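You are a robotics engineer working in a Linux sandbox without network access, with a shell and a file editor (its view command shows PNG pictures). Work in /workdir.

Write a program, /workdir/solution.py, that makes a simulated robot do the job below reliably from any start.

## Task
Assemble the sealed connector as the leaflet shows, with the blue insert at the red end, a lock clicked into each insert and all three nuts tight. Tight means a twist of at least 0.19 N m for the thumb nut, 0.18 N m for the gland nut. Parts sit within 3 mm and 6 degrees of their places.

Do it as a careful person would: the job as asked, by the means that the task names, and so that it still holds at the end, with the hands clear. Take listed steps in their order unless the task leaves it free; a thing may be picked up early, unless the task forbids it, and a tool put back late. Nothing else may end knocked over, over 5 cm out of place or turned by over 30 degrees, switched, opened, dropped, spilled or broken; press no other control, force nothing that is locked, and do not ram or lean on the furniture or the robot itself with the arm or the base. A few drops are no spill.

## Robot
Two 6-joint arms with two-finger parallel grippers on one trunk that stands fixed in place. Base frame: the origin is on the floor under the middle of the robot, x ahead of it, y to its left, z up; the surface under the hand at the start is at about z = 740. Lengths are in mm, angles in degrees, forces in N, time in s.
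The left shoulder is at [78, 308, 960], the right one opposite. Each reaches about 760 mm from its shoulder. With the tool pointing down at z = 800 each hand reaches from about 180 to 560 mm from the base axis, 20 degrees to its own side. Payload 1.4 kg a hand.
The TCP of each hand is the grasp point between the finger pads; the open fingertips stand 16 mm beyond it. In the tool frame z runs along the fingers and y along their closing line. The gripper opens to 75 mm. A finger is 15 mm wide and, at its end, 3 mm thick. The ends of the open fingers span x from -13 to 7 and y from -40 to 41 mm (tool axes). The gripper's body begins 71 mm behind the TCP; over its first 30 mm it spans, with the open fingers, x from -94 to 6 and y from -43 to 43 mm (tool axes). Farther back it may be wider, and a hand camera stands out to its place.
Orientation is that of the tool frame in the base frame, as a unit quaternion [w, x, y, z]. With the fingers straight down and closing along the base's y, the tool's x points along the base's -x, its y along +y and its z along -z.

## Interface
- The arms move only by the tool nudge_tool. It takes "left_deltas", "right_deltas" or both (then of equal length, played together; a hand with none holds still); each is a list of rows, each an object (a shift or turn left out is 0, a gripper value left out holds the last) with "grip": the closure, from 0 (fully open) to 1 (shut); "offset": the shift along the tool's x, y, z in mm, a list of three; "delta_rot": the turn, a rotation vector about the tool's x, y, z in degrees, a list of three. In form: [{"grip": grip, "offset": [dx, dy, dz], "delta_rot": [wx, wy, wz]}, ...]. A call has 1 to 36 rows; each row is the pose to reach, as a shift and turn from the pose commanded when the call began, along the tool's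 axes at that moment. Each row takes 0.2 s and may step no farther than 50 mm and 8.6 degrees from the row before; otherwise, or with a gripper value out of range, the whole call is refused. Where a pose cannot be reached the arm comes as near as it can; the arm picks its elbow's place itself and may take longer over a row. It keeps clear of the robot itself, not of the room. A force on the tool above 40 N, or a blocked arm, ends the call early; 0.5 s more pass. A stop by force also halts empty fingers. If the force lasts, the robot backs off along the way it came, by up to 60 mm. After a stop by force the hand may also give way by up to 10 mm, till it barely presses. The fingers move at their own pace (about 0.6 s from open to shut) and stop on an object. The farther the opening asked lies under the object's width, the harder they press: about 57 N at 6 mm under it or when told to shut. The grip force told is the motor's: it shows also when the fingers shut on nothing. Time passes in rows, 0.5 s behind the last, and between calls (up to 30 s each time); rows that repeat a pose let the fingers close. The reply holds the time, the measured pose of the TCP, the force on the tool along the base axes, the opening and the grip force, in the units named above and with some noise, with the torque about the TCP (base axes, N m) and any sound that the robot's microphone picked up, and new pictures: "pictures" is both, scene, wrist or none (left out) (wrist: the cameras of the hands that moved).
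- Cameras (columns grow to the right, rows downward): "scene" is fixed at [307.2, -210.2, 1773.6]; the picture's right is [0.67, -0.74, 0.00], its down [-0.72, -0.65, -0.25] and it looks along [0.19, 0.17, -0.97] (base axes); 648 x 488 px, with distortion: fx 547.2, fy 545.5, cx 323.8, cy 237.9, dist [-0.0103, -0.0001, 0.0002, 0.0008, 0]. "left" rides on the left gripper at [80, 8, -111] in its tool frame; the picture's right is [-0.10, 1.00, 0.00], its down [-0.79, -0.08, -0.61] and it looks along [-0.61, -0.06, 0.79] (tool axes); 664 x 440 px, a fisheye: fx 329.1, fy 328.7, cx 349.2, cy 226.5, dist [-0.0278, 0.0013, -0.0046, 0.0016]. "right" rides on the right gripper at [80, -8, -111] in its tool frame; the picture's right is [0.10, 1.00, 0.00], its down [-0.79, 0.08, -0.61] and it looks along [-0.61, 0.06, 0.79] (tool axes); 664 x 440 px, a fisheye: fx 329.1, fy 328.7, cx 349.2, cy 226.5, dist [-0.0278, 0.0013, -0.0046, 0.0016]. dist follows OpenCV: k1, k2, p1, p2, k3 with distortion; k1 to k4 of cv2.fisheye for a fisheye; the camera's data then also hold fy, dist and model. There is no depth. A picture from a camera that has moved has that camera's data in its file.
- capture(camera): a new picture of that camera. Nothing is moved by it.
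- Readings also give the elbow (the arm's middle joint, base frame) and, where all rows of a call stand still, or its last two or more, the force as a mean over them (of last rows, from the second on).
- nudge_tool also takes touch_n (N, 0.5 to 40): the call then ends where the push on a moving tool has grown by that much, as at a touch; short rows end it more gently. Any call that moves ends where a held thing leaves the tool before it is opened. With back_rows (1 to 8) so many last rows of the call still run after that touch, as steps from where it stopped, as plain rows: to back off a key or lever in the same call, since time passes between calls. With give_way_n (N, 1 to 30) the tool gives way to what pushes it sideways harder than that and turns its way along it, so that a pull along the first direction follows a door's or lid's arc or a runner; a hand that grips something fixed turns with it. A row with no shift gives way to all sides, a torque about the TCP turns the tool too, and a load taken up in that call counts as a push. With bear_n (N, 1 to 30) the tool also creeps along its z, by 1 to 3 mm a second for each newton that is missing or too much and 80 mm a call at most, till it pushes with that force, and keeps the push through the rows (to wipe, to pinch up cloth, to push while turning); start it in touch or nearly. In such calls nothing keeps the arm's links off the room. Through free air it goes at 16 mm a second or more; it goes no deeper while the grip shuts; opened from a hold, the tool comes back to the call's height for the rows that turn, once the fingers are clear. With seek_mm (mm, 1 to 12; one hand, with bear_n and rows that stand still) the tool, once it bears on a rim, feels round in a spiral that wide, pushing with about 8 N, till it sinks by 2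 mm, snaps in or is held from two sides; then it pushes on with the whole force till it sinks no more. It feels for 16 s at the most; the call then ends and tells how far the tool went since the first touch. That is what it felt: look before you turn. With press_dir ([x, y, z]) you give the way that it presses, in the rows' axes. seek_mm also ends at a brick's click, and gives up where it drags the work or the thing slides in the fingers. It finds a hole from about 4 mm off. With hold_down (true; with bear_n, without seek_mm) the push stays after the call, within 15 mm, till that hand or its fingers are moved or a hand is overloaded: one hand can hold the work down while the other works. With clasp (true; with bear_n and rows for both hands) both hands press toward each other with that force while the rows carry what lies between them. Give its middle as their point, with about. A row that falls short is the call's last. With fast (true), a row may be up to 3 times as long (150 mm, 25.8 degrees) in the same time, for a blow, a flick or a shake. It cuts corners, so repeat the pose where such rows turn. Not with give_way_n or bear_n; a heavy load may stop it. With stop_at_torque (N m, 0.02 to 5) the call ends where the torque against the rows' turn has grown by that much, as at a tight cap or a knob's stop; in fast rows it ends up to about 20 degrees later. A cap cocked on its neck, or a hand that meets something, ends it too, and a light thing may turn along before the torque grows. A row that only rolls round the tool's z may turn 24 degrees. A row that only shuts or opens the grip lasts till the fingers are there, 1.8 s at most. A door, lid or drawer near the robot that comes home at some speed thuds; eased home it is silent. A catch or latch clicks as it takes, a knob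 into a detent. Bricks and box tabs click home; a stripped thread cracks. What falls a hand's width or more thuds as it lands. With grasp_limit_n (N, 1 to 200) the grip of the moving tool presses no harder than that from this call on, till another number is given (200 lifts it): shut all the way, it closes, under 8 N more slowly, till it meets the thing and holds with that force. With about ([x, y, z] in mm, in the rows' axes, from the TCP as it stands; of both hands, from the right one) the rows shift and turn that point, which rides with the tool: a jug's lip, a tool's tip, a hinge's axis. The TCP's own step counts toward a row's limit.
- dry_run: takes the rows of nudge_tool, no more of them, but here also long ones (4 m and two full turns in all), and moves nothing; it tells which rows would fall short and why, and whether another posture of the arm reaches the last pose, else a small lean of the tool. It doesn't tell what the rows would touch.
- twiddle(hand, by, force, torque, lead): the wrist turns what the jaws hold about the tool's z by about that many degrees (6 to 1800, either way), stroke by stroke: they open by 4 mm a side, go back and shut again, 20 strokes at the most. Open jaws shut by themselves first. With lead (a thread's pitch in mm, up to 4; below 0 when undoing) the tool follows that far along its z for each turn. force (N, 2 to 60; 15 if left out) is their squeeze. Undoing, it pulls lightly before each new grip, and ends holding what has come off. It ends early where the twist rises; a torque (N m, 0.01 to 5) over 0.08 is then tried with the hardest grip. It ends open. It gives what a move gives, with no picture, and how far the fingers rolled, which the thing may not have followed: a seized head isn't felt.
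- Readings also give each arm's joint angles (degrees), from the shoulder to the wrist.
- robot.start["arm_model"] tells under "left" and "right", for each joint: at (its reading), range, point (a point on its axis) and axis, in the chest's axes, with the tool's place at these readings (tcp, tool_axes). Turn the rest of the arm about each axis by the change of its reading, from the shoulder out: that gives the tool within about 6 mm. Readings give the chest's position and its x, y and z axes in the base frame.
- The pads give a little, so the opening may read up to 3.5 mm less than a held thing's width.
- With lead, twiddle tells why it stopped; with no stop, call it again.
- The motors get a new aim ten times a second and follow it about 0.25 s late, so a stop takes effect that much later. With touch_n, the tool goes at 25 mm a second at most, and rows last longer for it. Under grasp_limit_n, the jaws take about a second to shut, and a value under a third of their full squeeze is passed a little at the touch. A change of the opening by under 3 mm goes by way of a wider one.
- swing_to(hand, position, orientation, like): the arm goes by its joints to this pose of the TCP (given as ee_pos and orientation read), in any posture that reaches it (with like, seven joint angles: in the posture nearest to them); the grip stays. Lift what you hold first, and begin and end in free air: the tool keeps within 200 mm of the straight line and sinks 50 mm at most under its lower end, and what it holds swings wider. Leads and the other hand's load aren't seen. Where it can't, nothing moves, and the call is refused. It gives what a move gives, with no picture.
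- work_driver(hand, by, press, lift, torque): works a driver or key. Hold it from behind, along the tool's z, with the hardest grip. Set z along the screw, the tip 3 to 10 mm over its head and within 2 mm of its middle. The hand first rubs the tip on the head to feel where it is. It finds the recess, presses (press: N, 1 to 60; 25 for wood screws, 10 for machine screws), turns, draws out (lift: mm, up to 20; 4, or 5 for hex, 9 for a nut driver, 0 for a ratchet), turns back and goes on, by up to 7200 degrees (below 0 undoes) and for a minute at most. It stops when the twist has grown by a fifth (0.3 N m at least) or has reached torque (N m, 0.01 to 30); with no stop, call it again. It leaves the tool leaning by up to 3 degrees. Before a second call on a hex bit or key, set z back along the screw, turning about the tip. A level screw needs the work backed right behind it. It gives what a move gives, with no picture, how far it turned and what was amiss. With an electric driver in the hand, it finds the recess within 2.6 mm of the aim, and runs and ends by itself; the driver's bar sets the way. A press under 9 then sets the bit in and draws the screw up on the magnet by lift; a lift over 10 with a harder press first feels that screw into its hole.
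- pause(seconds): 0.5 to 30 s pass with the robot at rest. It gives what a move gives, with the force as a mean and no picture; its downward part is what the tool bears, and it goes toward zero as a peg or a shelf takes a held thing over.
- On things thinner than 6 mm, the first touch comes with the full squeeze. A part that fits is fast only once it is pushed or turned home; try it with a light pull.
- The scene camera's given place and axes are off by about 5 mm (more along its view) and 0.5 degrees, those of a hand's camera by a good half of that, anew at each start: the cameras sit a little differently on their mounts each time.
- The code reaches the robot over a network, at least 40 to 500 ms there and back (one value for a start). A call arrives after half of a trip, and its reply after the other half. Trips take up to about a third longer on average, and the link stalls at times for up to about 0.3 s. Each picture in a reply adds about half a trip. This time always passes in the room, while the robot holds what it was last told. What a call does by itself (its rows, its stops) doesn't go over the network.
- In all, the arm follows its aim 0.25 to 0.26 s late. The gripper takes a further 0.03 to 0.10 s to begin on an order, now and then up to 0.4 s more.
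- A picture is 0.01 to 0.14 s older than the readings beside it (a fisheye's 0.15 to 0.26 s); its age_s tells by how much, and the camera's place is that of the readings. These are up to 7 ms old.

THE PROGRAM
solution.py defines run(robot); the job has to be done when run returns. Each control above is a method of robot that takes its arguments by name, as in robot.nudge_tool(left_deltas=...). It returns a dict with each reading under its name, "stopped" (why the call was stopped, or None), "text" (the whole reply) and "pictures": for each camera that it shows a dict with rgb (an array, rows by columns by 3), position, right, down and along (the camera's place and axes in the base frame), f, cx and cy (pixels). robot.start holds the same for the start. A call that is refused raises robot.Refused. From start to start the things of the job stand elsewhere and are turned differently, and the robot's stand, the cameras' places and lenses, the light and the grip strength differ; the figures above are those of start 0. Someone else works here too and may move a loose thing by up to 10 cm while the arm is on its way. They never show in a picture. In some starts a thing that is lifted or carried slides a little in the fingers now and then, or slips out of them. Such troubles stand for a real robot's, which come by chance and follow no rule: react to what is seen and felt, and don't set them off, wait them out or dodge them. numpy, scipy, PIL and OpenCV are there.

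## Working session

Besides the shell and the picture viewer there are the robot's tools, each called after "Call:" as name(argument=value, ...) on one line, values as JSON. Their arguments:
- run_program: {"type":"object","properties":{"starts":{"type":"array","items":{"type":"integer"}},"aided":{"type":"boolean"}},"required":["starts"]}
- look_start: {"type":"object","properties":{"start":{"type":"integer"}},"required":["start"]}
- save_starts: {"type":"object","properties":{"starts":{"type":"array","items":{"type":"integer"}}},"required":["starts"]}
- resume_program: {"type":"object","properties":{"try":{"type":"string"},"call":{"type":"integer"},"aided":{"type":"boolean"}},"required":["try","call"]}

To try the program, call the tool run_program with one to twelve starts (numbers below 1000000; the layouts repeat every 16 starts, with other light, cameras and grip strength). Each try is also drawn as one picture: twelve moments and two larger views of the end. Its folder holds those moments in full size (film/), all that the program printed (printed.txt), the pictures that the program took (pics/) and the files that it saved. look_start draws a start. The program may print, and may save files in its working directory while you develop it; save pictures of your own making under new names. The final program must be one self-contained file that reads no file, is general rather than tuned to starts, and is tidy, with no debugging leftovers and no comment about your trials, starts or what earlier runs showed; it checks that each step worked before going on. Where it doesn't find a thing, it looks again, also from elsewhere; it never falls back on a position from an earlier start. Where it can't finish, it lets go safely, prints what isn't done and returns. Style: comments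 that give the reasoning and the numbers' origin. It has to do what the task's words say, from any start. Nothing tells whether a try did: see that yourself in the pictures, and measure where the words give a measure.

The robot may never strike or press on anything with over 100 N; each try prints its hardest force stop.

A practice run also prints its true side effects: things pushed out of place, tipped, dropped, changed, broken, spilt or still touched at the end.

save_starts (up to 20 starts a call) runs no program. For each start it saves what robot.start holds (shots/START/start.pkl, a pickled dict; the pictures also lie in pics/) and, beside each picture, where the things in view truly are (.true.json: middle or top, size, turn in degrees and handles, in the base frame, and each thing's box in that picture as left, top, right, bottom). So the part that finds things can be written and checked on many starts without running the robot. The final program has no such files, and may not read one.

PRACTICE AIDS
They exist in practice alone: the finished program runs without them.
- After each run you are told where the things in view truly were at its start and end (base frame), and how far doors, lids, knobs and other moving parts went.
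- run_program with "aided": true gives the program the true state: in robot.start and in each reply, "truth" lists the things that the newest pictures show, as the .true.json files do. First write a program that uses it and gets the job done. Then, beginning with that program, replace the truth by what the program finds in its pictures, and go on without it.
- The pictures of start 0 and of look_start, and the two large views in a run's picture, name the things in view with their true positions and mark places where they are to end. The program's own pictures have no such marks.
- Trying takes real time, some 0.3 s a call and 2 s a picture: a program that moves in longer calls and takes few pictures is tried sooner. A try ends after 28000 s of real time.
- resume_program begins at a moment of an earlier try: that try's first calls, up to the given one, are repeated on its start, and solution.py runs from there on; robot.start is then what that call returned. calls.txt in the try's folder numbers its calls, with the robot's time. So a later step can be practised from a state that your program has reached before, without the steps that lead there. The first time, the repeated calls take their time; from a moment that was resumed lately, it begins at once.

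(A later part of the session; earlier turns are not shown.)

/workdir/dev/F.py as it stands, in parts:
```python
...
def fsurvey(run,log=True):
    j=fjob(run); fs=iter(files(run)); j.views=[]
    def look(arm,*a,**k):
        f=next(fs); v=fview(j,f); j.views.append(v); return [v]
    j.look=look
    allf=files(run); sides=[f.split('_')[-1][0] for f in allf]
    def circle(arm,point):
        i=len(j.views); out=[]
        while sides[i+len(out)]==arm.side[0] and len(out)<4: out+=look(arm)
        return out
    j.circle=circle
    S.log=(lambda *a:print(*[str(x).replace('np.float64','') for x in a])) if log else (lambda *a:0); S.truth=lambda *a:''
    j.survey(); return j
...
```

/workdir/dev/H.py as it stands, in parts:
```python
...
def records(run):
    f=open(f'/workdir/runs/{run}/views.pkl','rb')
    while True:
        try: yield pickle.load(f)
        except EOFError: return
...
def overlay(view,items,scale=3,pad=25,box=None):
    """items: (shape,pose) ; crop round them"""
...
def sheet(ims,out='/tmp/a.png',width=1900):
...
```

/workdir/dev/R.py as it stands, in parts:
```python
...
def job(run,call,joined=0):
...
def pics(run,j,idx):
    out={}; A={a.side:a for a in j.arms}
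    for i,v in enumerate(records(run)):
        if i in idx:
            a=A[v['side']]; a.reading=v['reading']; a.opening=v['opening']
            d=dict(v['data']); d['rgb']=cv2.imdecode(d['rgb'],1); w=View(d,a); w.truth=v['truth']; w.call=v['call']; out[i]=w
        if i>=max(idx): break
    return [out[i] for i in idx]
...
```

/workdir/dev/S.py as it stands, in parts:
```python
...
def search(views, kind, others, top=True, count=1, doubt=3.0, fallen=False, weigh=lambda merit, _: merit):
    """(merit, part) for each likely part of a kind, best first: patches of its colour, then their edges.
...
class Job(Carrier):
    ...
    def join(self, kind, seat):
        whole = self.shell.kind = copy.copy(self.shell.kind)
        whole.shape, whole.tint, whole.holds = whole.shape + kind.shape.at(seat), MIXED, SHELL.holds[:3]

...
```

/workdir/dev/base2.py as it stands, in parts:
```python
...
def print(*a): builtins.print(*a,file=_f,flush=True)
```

View /tmp/b.png

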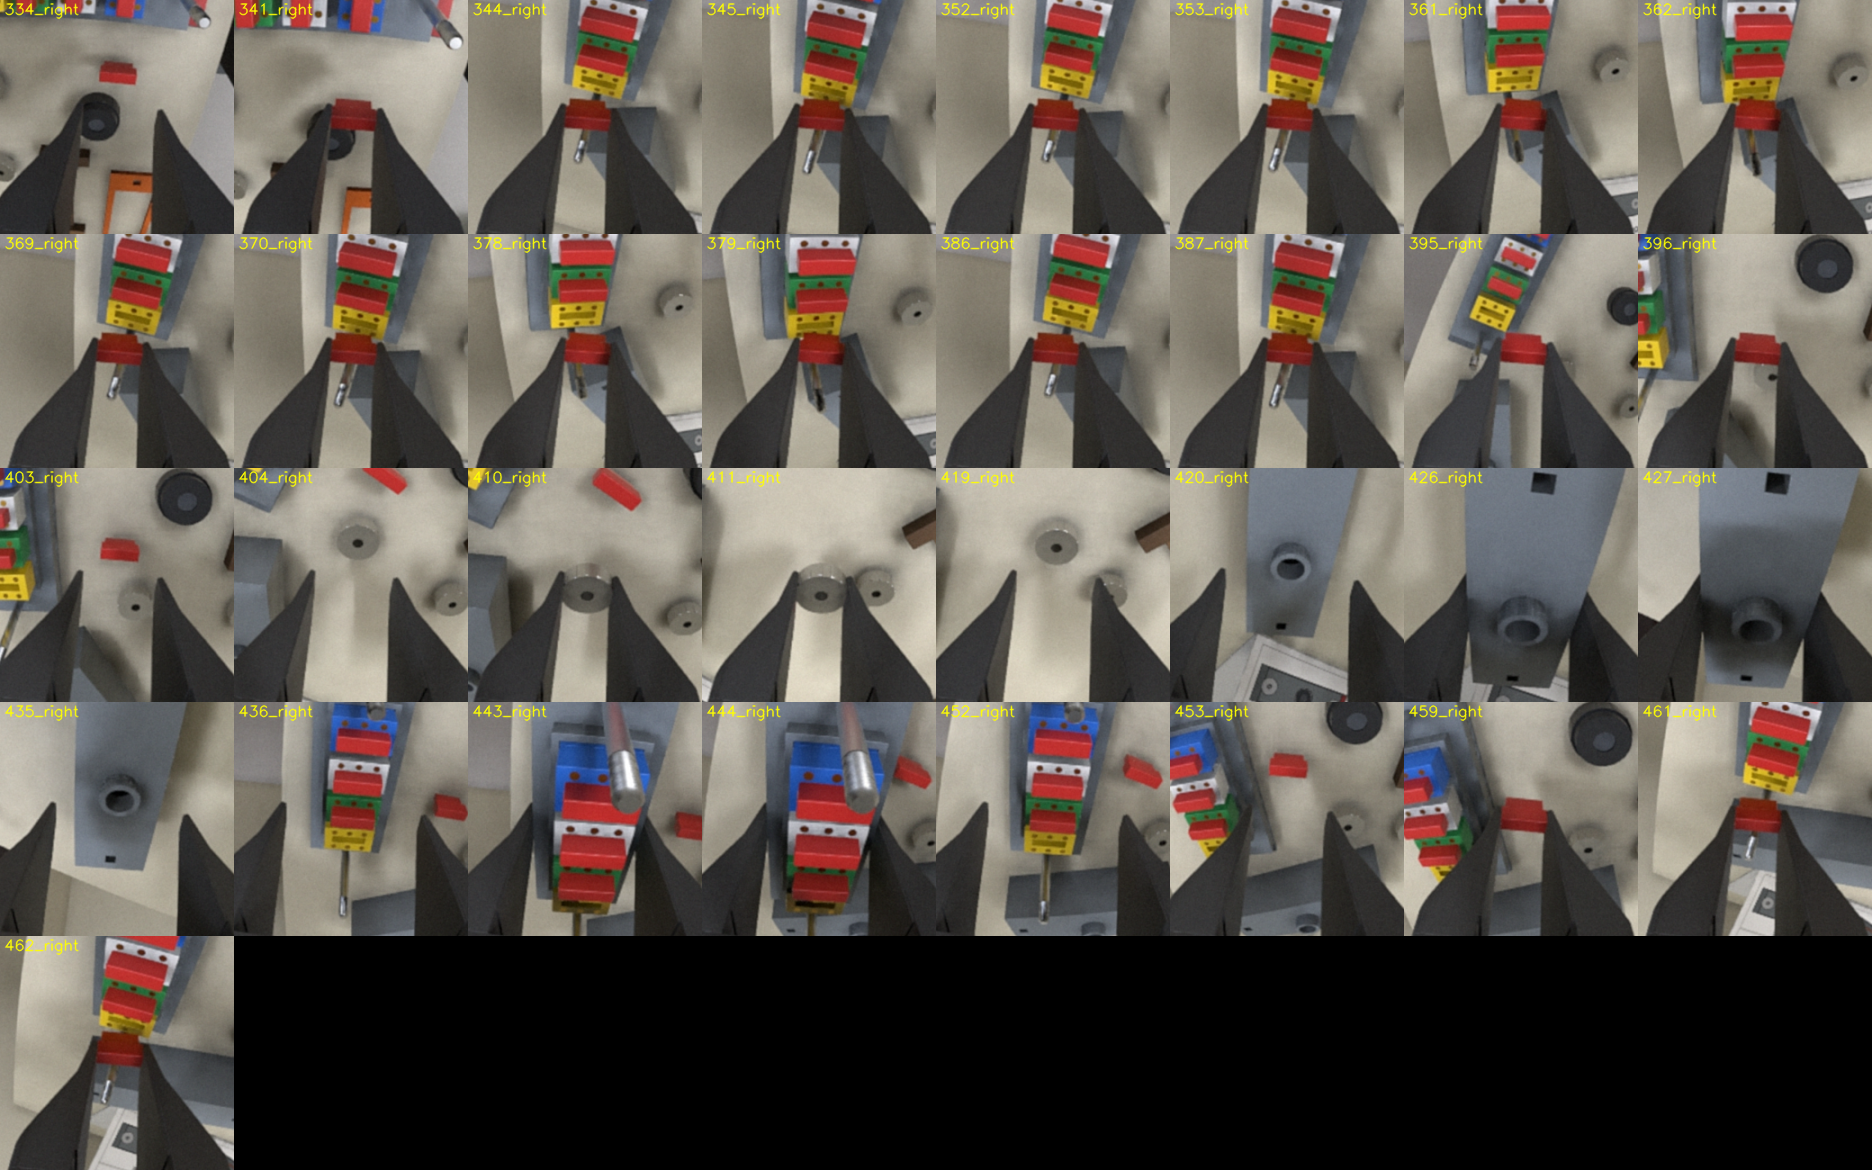

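View /tmp/a.png

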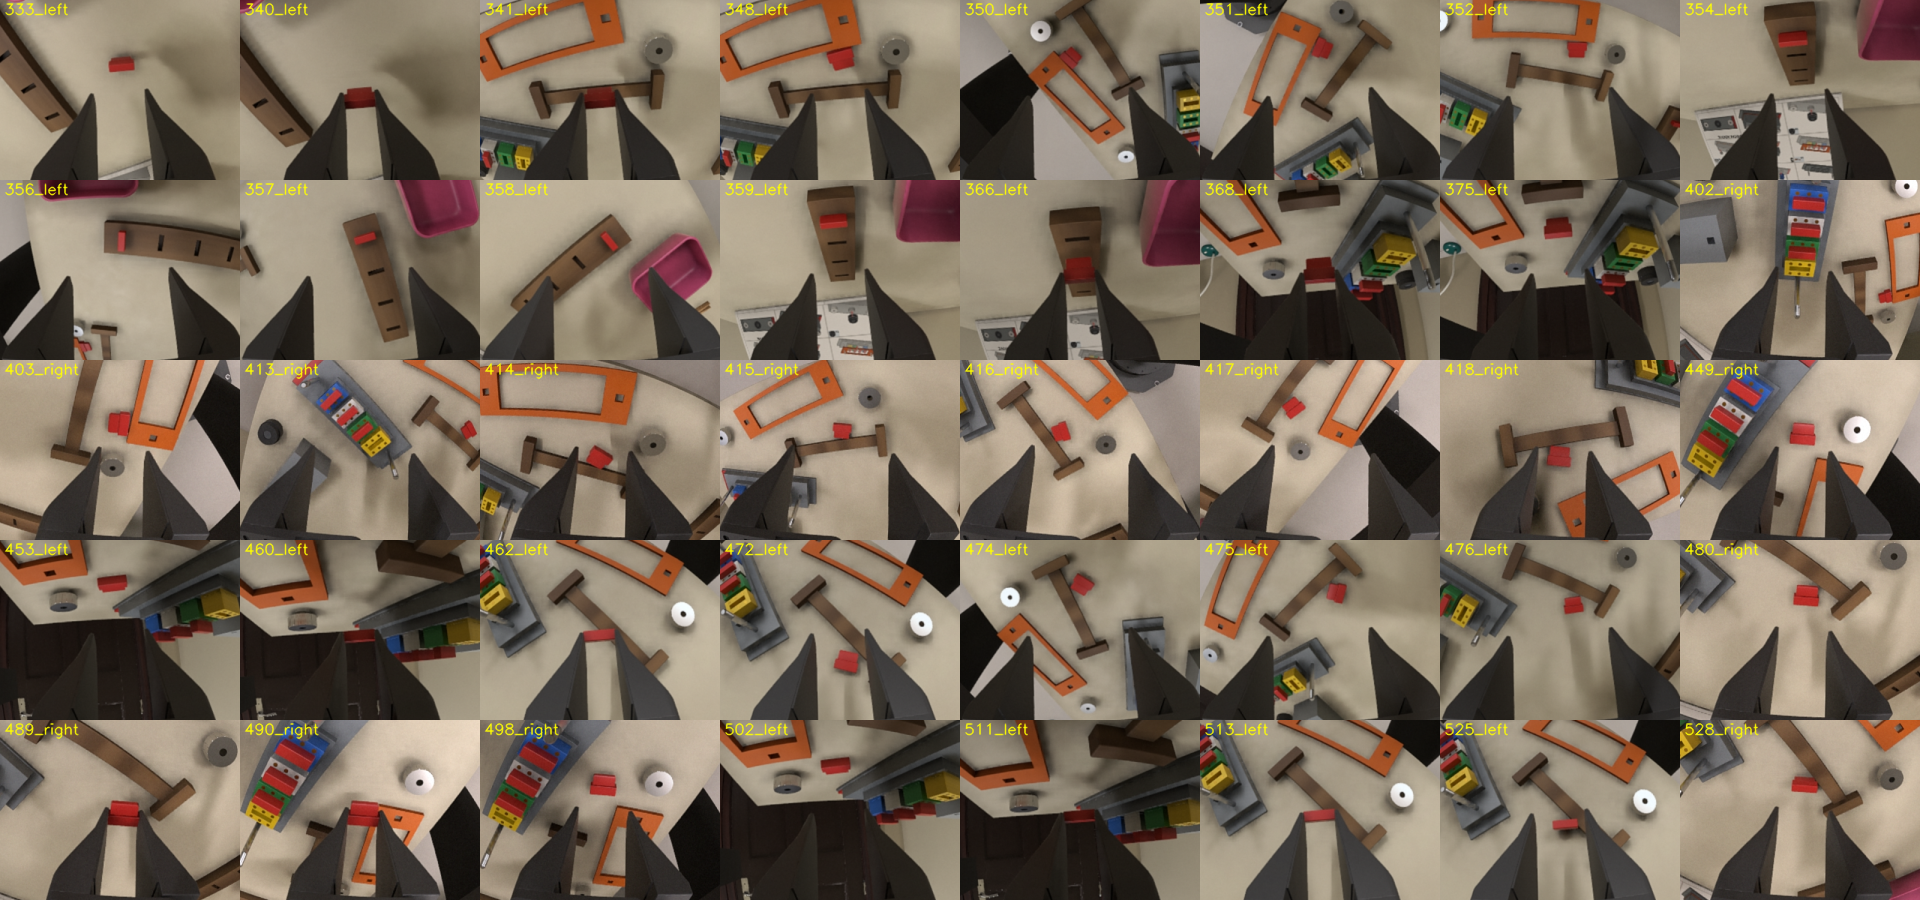

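```bash
cd /workdir/runs; grep -n "log('ENTER'\|log('HAND'\|log('PICK'" ../src/*.py | cut -c1-420; python - <<'EOF'
import glob,re,collections
for run in sorted(glob.glob('03[23]_*')):
    out=[];task=None;cur=None
    for l in open(run+'/out.txt'):
        m=re.match(r'\[(\d+)\] (\w+) ?(.*)',l)
        if not m: continue
        if m[2]=='TASK': 
            if 'insert' in m[3] or 'fit the lock' in m[3]: cur=[m[3].split()[2][:2],0,'']; out.append(cur)
            else: cur=None
        elif m[2]=='PICK' and cur: cur[2]=re.search(r'(left|right)',m[3])[1][0]+re.search(r'pitch (\d+)',m[3])[1]
        elif m[2]=='ENTER' and cur: cur[1]+=1
    print(run,' '.join(f'{a}:{n}({p})' for a,n,p in out))
EOF
```

```text
../src/j_carry.py:150:        log('PICK', part.kind.name, arm.side, 'cost', round(move.cost, 1), 'pitch', grip.pitch, 'w', grip.width, 'at', part.pose[:3, 3].round(), round(lean(part.pose)), 'to', move.goal[:3, 3].round(), round(heading(move.goal)))  # DBG
../src/j_carry.py:205:        log('HAND', round(still.score, 2), round(slid.score, 2), fit.seen, (apply(inv(view.hand) @ fit.pose, fit.pivot) - apply(hold.pose, fit.pivot)).round(1), rotvec(inv(view.hand) @ fit.pose @ inv(hold.pose)).round(1), hold.arm.opening)  # DBG
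../src/k_job.py:231:            log('ENTER', side, [round(awkward(s), 1) for s in sides], dip, round(place()[2] + entry.nose, 1), (inv(before) @ self.shell.pose)[:2, 3].round(1), arm.force.round(1))  # DBG
032_start16 bl:0(l55) bl:1(r5) wh:1(r5) gr:1(r5) ye:1(r10) lo:1(r0) lo:1(r10) lo:1(r5) lo:1(r0)
032_start17 bl:1(r5) wh:1(r10) gr:1(r5) ye:1(l10) lo:1(r10) lo:1(r5) lo:1(r10) lo:6(r5)
032_start18 bl:0(r15)
032_start20 bl:1(r10) wh:0(r10) wh:1(r10) gr:0(l25) gr:3(r0) ye:1(r5) lo:1(r10) lo:1(r0) lo:1(r10) lo:0(l45) lo:1(r5)
032_start22 bl:1(r10) wh:1(r10) gr:1(r5) ye:1(r5) lo:1(r5) lo:1(r5) lo:1(r10) lo:2(r5) lo:0(l45)
032_start25 bl:0(r20) bl:1(r10) wh:1(r10) gr:1(r10) ye:1(r10) lo:1(r10) lo:1(r10) lo:1(r10) lo:1(r15)
032_start26 bl:1(l10) wh:1(r10) gr:1(r5) ye:1(r0) lo:1(r10) lo:1(r5) lo:1(l15) lo:1(r0)
032_start27 bl:1(r15) wh:1(r10) gr:1(r5) ye:1(r0) lo:4(r10) lo:0(r5) lo:6(r10) lo:6(r5) lo:6(r5) lo:6(r10) lo:6(r5) lo:6(r5)
032_start28 bl:1(r0) wh:1(r10) gr:1(r15) ye:1(r10) lo:1(r10) lo:1(r10) lo:6(r10) lo:3(r10) lo:0(r5) lo:6(r10) lo:4(r10) lo:0(r40) lo:3(r10) lo:6(r5)
032_start29 bl:0(r15) bl:0(l140) bl:0(r5) bl:0(r5) bl:0(r5) bl:0(r5) bl:0(r10)
032_start30 bl:1(r10) wh:1(r5) gr:1(r10) ye:1(r15) lo:1(r10) lo:1(r10) lo:2(r10) lo:1(r10)
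032_start31 bl:0(r5) bl:1(r5) wh:1(r5) gr:1(r0) ye:1(r5) lo:1(r10) lo:1(r0) lo:1(r0) lo:1(r0)
033_start19 bl:1(r5) wh:1(r5) gr:1(r5) ye:1(r0) lo:1(l15) lo:1(r0) lo:1(r0) lo:1(r5)
033_start21 bl:1(r5) wh:1(l5) gr:1(r10) ye:1(l5) lo:1(l10) lo:1(l10) lo:1(l15) lo:6(r10) lo:1(r10)
033_start23 bl:1(r10) wh:1(r10) gr:1(r10) ye:1(r5) lo:1(r10) lo:1(r10) lo:1(r10) lo:1(r5)
033_start24 bl:1(l10) wh:1(r15) gr:1(l15) ye:1(r15) lo:1(l10) lo:1(l15) lo:1(l15) lo:1(r0)
033_start32 bl:1(r5) wh:1(r5) gr:1(r5) ye:1(r10) lo:1(r0) lo:1(r5) lo:0(l42) lo:1(r5) lo:1(r5)
033_start34 bl:1(r5) wh:1(r5) gr:1(r5) ye:1(r15) lo:1(r10) lo:1(r5) lo:1(r5) lo:1(r5)
033_start36 bl:1(l15) wh:2(l10) wh:1(r5) gr:1(r0) ye:1(l10) lo:1(l10) lo:1(r10) lo:1(r5) lo:1(r10)
033_start38 bl:1(r10) wh:1(r10) gr:1(r0) ye:1(r5) lo:1(r5) lo:1(r5) lo:1(r10) lo:1(r10)
033_start43 bl:1(r15) wh:1(r10) gr:0(l20) gr:1(r5) ye:1(r0) lo:1(r10) lo:1(r10) lo:1(r5) lo:1(r5)
033_start44 bl:1(r5) wh:1(r10) gr:1(r15) ye:1(r10) lo:1(r10) lo:1(r10) lo:1(r10) lo:1(r10)
033_start45 bl:1(r10) wh:1(r5) gr:1(r10) ye:1(l0) lo:1(l10) lo:1(l5) lo:1(l5) lo:1(l5)
033_start47 bl:1(r0) wh:1(r0) gr:1(r0) ye:1(r5) lo:1(r10) lo:1(r0) lo:1(r0) lo:1(r5)
```

```bash
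cd /workdir/runs; n=$(grep -n "TASK fit the lock" 033_start21/out.txt | sed -n 4p | cut -d: -f1); tail -n +$n 033_start21/out.txt | grep -v " view " | grep -v "^\[[0-9]*\] [lr] " | sed 's/np.float64//g' | cut -c1-170 | head -75
```

```text
[279] TASK fit the lock 0
[279] PICK lock left cost 23.0 pitch 20 w 24 at [551. 269. 747.] 0 to [310. -60. 740.] -75
[281] CONFIRM lock 0.8 [-0.1  0.8 -0.   0.1 -0.5  0.5] 
[287] HAND 0.79 0.79 61 [0.5 0.2 0.6] [-0.   0.6  0. ] 22.7
[288] HAND 0.81 0.82 61 [ 0.1  0.3 -0.1] [ 0.  -0.4 -0. ] 22.7
[292] PUT [ 0.   0.1  1.7 -0.2  0.  -0.2] [-0.9  0.5 11.2]
[295] CONFIRM lock 0.92 [ 1.9 -0.7  4.   0.1 -0.3  0.1] 
[295] PICK lock right cost 1.6 pitch 10 w 24 at [310. -62. 744.] 0 to [413. -79. 774.] -165
[299] CONFIRM lock 0.83 [-1.7  3.2 -1.5 -0.2  0.5  0.1] 
[305] HAND 0.62 0.71 59 [0.6 0.3 0.3] [-0.1 -0.7  0.2] 22.7
[308] HAND 0.8 0.79 59 [-0.1  0.   0.1] [-0.1  0.4  0.2] 22.7
[308] SHELL 0.73 723 [ 1.7  2.1 -3.4  0.5  0.4  0.1] [378. -88.] 15
[309] HAND 0.85 0.86 59 [-0.1  0.   0.2] [-0.1  0.2  0.1] 22.7
[309] SHELL 0.72 702 [-0.1  0.1 -0.2 -0.   0.  -0. ] [379. -86.] 15
[314] ENTER [-1 -1] [(0.1), (1.4), (101.4), (inf)] 2.5 2.4 [ 1.6 -0.7] [-1.7 -1.  18.5]
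[316] HAND 0.81 0.82 59 [-0.  -0.   0.1] [-0.1  0.   0.1] 22.7
[316] SHELL 0.73 707 [-0.1  0.3  0.4  0.1 -0.  -0.1] [379. -86.] 15
[317] HAND 0.8 0.8 59 [-0.1  0.   0.1] [-0.1 -0.2  0.1] 22.7
[317] SHELL 0.72 702 [-0.1 -0.  -0.7 -0.  -0.   0.1] [379. -86.] 15
[322] ENTER [-1 -1] [(0.0), (1.3), (101.5), (inf)] 4.0 2.9 [ 2.7 -0.8] [-1.  -0.8 17. ]
[324] HAND 0.86 0.86 59 [ 0.2 -0.  -0.2] [-0.  -0.9  0.1] 22.7
[324] SHELL 0.82 655 [-1.1  0.4  1.2 -0.3 -0.6 -0.1] [380. -86.] 15
[325] HAND 0.86 0.86 59 [ 0.1  0.  -0.3] [-0.  -0.5  0. ] 22.7
[325] SHELL 0.75 660 [ 0.3  0.8 -0.9  0.1  0.2 -0.3] [379. -86.] 15
[330] ENTER [-1  1] [(-0.2), (1.5), (101.7), (inf)] 5.0 2.2 [1.5 2. ] [-1.  -0.1 18.6]
[332] HAND 0.8 0.86 59 [-0. -0. -0.] [ 0.   0.9 -0. ] 22.7
[332] SHELL 0.77 730 [-0.1 -0.9  0.7  0.5  0.2  0.4] [379. -84.] 14
[333] HAND 0.8 0.85 59 [-0.  -0.   0.1] [ 0.   0.3 -0.1] 22.7
[333] SHELL 0.73 704 [-0.3 -0.7 -1.  -0.3  0.1 -0. ] [379. -85.] 15
[338] ENTER [-1 -1] [(0.2), (1.3), (101.5), (inf)] 2.5 2.8 [ 1.2 -2.2] [-0.1  0.  16.3]
[340] HAND 0.83 0.84 59 [ 0.1  0.  -0.1] [-0.  -0.9  0. ] 22.7
[340] SHELL 0.81 609 [ 0.   1.8  0.8 -0.2 -0.4 -0.1] [380. -86.] 15
[341] HAND 0.85 0.85 59 [ 0.1 -0.  -0.2] [ 0.  -0.4 -0. ] 22.7
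[341] SHELL 0.74 673 [-0.4 -0.6 -0.4  0.   0.2 -0.2] [379. -84.] 15
[346] ENTER [-1  1] [(-0.1), (1.6), (101.6), (inf)] 4.0 2.4 [0.4 2.7] [-1.3  0.1 18.5]
[348] HAND 0.77 0.79 59 [-0.  -0.1 -0.1] [-0.   0.7  0.1] 22.7
[348] SHELL 0.79 706 [ 0.1 -0.4  0.6  0.4  0.   0.5] [379. -85.] 15
[349] HAND 0.79 0.78 59 [-0.1  0.   0.2] [-0.   0.3  0. ] 22.7
[349] SHELL 0.73 704 [ 0.1 -0.6 -0.9 -0.1  0.2 -0.1] [379. -85.] 15
[354] ENTER [-1 -1] [(-0.2), (1.2), (102.1), (inf)] 5.0 2.5 [5.5 0.3] [-0.6  0.3 20.2]
[355] SETBACK fit the lock the lock does not go in 
[356] CONFIRM shell 0.68 [-5.   0.3  1.7 -0.1 -0.4 -0. ] 
[357] HAND 0.85 0.81 59 [ 0.1 -0.  -0. ] [-0.  -0.9  0. ] 22.7
[361] PUT [-1.2  0.1  0.6 -0.   0.   0.1] [-1.2 -0.4  8.2]
[364] CONFIRM lock 0.85 [ 1.5 -0.5  0.6 -0.  -0.3  0.9] 
[364] TASK fit the lock 1
[364] PICK lock right cost 1.5 pitch 10 w 24 at [ 420. -160.  741.] 0 to [411. -77. 772.] 15
[365] CONFIRM lock 0.84 [-0.5 -0.2  0.1  0.  -0.3 -0.3] 
[371] HAND 0.8 0.83 59 [-0.3 -0.1  0.2] [-0.   0.9  0.1] 22.7
[373] HAND 0.8 0.8 59 [-0.1 -0.   0.4] [ 0.  -0.4 -0. ] 22.7
[373] SHELL 0.72 723 [ 3.3 -0.  -1.5  0.1  0.4 -0.1] [376. -86.] 15
[374] HAND 0.79 0.81 59 [-0.1 -0.   0.2] [ 0.  0. -0.] 22.7
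[374] SHELL 0.71 712 [ 0.3 -0.4 -0.2  0.1  0.   0. ] [379. -85.] 15
[379] ENTER [-1 -1] [(0.5), (1.5), (100.9), (inf)] 2.5 -5.4 [-3.1 -2.8] [-0.3 -0.7  0.6]
[384] PUSHED 0.3 [ 0.5  0.6 20. ] [3, 1]
[387] SHELL 0.83 757 [ 2.4  3.3  1.6 -0.2 -0.9 -0.1] [377. -89.] 15
[387] INSPECT lock 0.92 53 [-0.  -0.1 -0.   0.1 -0.3  0. ] 
[387] TASK click the locks home 0
[387] TASK fit the gasket 0
[387] PICK gasket right cost 4.2 pitch 10 w 52 at [346.  34. 752.] 0 to [378. -85. 756.] 15
[388] CONFIRM gasket 0.94 [ 1.3 -0.4  0.1 -0.3 -0.4  0.1] 
[394] HAND 0.89 0.88 321 [-2.1  0.  -0. ] [-0.2 -0.2 -0.4] 50.9
[395] HAND 0.87 0.87 321 [ 0.  -0.1  0. ] [-0.3  0.   0.1] 50.9
[395] SHELL 0.89 538 [ 0.2 -1.4 -0.9 -0.   0.3 -0.2] [379. -85.] 15
[396] HAND 0.88 0.88 321 [ 0.  -0.  -0.1] [-0.1  0.   0. ] 50.9
[396] SHELL 0.81 572 [-0.4  0.1 -0.2  0.1  0.5 -0. ] [379. -87.] 14
[398] DOWN 81.5 [-0.3 -1.  81. ] [-0.6  0.  -0.4]
[399] DOWN 78.5 [-0.3 -0.6 78. ] [-0.2  0.7  0.1]
[400] DOWN 75.5 [-0.4 -0.6 75.8] [-0.4 -0.9  0.6]
[401] DOWN 72.5 [-0.1 -0.6 72.5] [0.1 0.5 0.4]
[402] DOWN 69.5 [-0.1 -0.6 70.1] [0.3 0.4 0.1]
[403] DOWN 66.5 [-0.2 -0.3 67.4] [-0.5  0.6  1.8]
[404] DOWN 63.5 [-0.1 -0.6 65.9] [-1.3 -1.3  4.8]
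[405] SEEK 0 [-0.7 -0.  15.9] [-1.2 -0.6  3.1]
[408] SHELL 0.79 1183 [-0.8 -0.3  2.8 -0.4  0.5  0.2] [378. -87.] 14
```

```bash
cd /workdir/runs; python - <<'EOF'
import glob,re,numpy as np
# lock entries of run 033: result against the lock's tilt as measured in the hand
rows=[]
for run in sorted(glob.glob('033_*')):
    lock=False
    for l in open(run+'/out.txt'):
        m=re.match(r'\[(\d+)\] (\w+) ?(.*)',l)
        if not m: continue
        t=m[3].replace('np.float64','')
        if m[2]=='TASK': lock='fit the lock' in t
        elif m[2]=='ENTER' and lock: print(run[4:],m[1],t[:140])
EOF
```

```text
start19 235 [-1  1] [(100.8), (101.0), (inf), (inf)] 2.5 -6.5 [-2.1  3.3] [-0.5  0.   1. ]
start19 296 [1 1] [(1.6), (1.3), (1.5), (99.6)] 2.5 -7.2 [3.4 3.8] [-0.2  0.6 -1.1]
start19 341 [-1  1] [(1.6), (1.2), (1.6), (99.8)] 2.5 -5.5 [-4.9  4.1] [1.5 0.7 0.1]
start19 382 [-1 -1] [(1.2), (1.2), (1.7), (1.6)] 2.5 -5.5 [-3.7 -4.6] [ 0.  -0.2  0.5]
start21 218 [1 1] [(1.3), (3.6), (inf), (inf)] 2.5 -5.8 [3.1 6. ] [ 0.  -0.6  1. ]
start21 244 [1 1] [(1.8), (1.9), (inf), (4.0)] 2.5 -5.3 [4.9 6. ] [-1.8  1.1  0.2]
start21 270 [1 1] [(2.0), (2.2), (2.3), (inf)] 2.5 -5.4 [3.5 5.6] [-0.3  1.7  1. ]
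start21 314 [-1 -1] [(0.1), (1.4), (101.4), (inf)] 2.5 2.4 [ 1.6 -0.7] [-1.7 -1.  18.5]
start21 322 [-1 -1] [(0.0), (1.3), (101.5), (inf)] 4.0 2.9 [ 2.7 -0.8] [-1.  -0.8 17. ]
start21 330 [-1  1] [(-0.2), (1.5), (101.7), (inf)] 5.0 2.2 [1.5 2. ] [-1.  -0.1 18.6]
start21 338 [-1 -1] [(0.2), (1.3), (101.5), (inf)] 2.5 2.8 [ 1.2 -2.2] [-0.1  0.  16.3]
start21 346 [-1  1] [(-0.1), (1.6), (101.6), (inf)] 4.0 2.4 [0.4 2.7] [-1.3  0.1 18.5]
start21 354 [-1 -1] [(-0.2), (1.2), (102.1), (inf)] 5.0 2.5 [5.5 0.3] [-0.6  0.3 20.2]
start21 379 [-1 -1] [(0.5), (1.5), (100.9), (inf)] 2.5 -5.4 [-3.1 -2.8] [-0.3 -0.7  0.6]
start23 232 [1 1] [(2.3), (1.9), (99.3), (inf)] 2.5 -5.4 [4.2 5.1] [1.3 0.6 0.1]
start23 275 [1 1] [(2.5), (2.0), (99.1), (101.9)] 2.5 -6.7 [3.7 4.1] [-1.  -0.6  0.4]
start23 318 [-1 -1] [(0.6), (2.1), (1.8), (1.9)] 2.5 -5.5 [-4.  -4.9] [ 0.  -0.9  0.8]
start23 359 [-1 -1] [(1.1), (1.8), (1.3), (2.1)] 2.5 -5.0 [-3.6 -5.8] [-0.4 -0.5  1.5]
start24 201 [-1  1] [(100.7), (101.0), (inf), (inf)] 2.5 -5.1 [-4.1  4.2] [-1.5  1.6  0. ]
start24 227 [-1  1] [(2.1), (2.0), (inf), (inf)] 2.5 -5.7 [-4.1  3.7] [-1.   1.7  0.1]
start24 250 [-1  1] [(2.1), (1.8), (inf), (inf)] 2.5 -5.8 [-4.7  3.9] [-1.2  0.8 -0.1]
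start24 293 [-1 -1] [(1.2), (1.6), (99.8), (100.8)] 2.5 -5.1 [-3.5 -2.7] [-0.6 -0.9  0.9]
start32 264 [ 1 -1] [(2.3), (2.0), (100.2), (100.8)] 2.5 -6.3 [ 4.  -5.2] [-1.2  0.7 -0.6]
start32 311 [ 1 -1] [(3.3), (2.9), (99.9), (100.3)] 2.5 -7.1 [ 4.8 -3.9] [-0.3 -0.7  2.6]
start32 413 [-1 -1] [(1.8), (1.3), (100.3), (101.9)] 2.5 -6.6 [-3.6 -5.6] [ 0.9  0.8 -0.5]
start32 483 [-1  1] [(1.5), (1.5), (100.4), (101.6)] 2.5 -5.2 [-3.3  3.7] [-0.8  0.  -0.1]
start34 203 [1 1] [(1.5), (1.5), (100.7), (101.4)] 2.5 -6.3 [4.2 4.8] [-1.4 -0.2 -0.3]
start34 250 [1 1] [(1.9), (1.0), (1.9), (2.4)] 2.5 -5.3 [4.5 5.3] [-0.7  0.1  0.7]
start34 298 [-1 -1] [(1.4), (1.8), (100.5), (inf)] 2.5 -6.7 [-2.6 -3.7] [ 0.2  0.3 -0.1]
start34 344 [-1 -1] [(1.6), (1.8), (100.3), (inf)] 2.5 -5.9 [-3.  -4.6] [-1.2 -1.  -0.9]
start36 241 [1 1] [(0.4), (0.7), (101.1), (inf)] 2.5 -5.1 [1.5 4.3] [-0.8  1.2  0.4]
start36 328 [1 1] [(-0.1), (0.9), (2.5), (2.6)] 2.5 -5.1 [2.3 5.2] [0.1 0.2 1.1]
start36 369 [-1  1] [(2.1), (2.3), (99.2), (102.7)] 2.5 -5.8 [-2.5  3.2] [-0.2 -0.2  2.6]
start36 413 [-1  1] [(2.4), (2.6), (98.9), (101.4)] 2.5 -5.5 [-2.9  2.4] [-1.3  0.   4.9]
start38 213 [1 1] [(2.2), (1.7), (99.5), (inf)] 2.5 -5.2 [4.  5.7] [0.2 0.1 0.2]
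start38 254 [ 1 -1] [(2.1), (2.0), (2.2), (99.5)] 2.5 -5.1 [ 3.  -3.4] [-0.2 -0.6  1. ]
start38 299 [-1 -1] [(0.8), (1.4), (2.2), (1.8)] 2.5 -5.6 [-3.9 -4.9] [-1.  -0.2  0.4]
start38 339 [-1 -1] [(1.0), (1.2), (100.5), (101.2)] 2.5 -5.3 [-3.9 -5.1] [-1.5 -0.2  0.9]
start43 197 [1 1] [(1.7), (2.0), (100.2), (104.9)] 2.5 -7.5 [2.4 4.5] [0.4 1.3 3.7]
start43 220 [1 1] [(2.0), (2.1), (100.0), (101.8)] 2.5 -6.1 [3.4 4.1] [ 1.8  0.2 -1. ]
start43 262 [-1 -1] [(1.5), (1.3), (1.9), (2.3)] 2.5 -4.4 [-1.6 -3.7] [0.3 0.3 0.1]
start43 327 [-1 -1] [(1.8), (1.0), (1.9), (1.6)] 2.5 -5.5 [-3.9 -6.7] [-1.1 -1.   0.5]
start44 192 [1 1] [(1.8), (1.5), (100.1), (inf)] 2.5 -6.5 [3.1 4.6] [0.9 1.  1.8]
start44 235 [1 1] [(2.2), (1.7), (99.5), (101.8)] 2.5 -5.9 [3.8 4.1] [-1.7  0.1  0.7]
start44 277 [-1 -1] [(1.0), (1.5), (2.0), (1.7)] 2.5 -6.4 [-4.1 -5.5] [-0.9 -0.2 -0.1]
start44 319 [-1 -1] [(1.2), (1.4), (100.4), (100.9)] 2.5 -7.0 [-4.5 -5. ] [0.2 0.1 0.2]
start45 237 [-1 -1] [(1.9), (101.1), (inf), (inf)] 2.5 -4.8 [-4.4 -4.5] [-0.6  2.1 -0.5]
start45 265 [-1 -1] [(2.1), (100.8), (inf), (inf)] 2.5 -5.2 [-4.1 -4.3] [-1.7  1.3  0.4]
start45 290 [-1 -1] [(2.1), (100.7), (inf), (inf)] 2.5 -5.5 [-3.6 -4.7] [-1.8  1.1  0.8]
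start45 316 [-1 -1] [(3.0), (100.5), (inf), (inf)] 2.5 -4.6 [-3.1 -4.1] [-1.   1.4  0.6]
start47 251 [1 1] [(1.8), (2.4), (101.5), (101.8)] 2.5 -5.0 [3.4 3.5] [-0.9 -0.5 -0.4]
start47 293 [1 1] [(2.9), (3.8), (100.4), (100.2)] 2.5 -6.0 [5.  3.6] [-1.6 -1.4  1.2]
start47 335 [1 1] [(3.4), (4.3), (0.8), (100.5)] 2.5 -6.1 [5.5 3.2] [-1.6 -1.9  2.3]
start47 380 [-1 -1] [(1.9), (1.6), (100.8), (inf)] 2.5 -6.3 [-2.4 -3.7] [-3.1 -1.3  0.9]
```

```bash
cd /workdir/dev; export OMP_NUM_THREADS=1; grep -n " view " ../runs/033_start21/out.txt | awk -F'[][]' '$2>=295 && $2<=380{printf "%s:%s ",$2,$3}'; cat > q7.py <<'EOF'
from R import *
run='033_start21'; j=job(run,364,joined=7)
idx=[i for i,v in enumerate(records(run)) if v['call'] in (299,305,309,317,325,365,371,374)]
V=pics(run,j,idx); ims=[]
for v in V:
    ims.append(overlay(v,[],6,box=(305,150,395,245)))
    cv2.putText(ims[-1],str(v.call),(5,20),0,.7,(0,255,255),2)
V2=[cv2.imread(f'/workdir/runs/034_start56/pics/{n}_right.png')[150:245,305:395] for n in (341,345,459,462)]
sheet(ims+[cv2.resize(i,None,fx=6,fy=6,interpolation=cv2.INTER_CUBIC) for i in V2],width=2200)
EOF
python q7.py
```

```text
295: view 74 299: view 75 305: view 76 308: view 77 309: view 78 316: view 79 317: view 80 324: view 81 325: view 82 332: view 83 333: view 84 340: view 85 341: view 86 348: view 87 349: view 88 356: view 89 357: view 90 364: view 91 365: view 92 371: view 93 373: view 94 374: view 95 
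```

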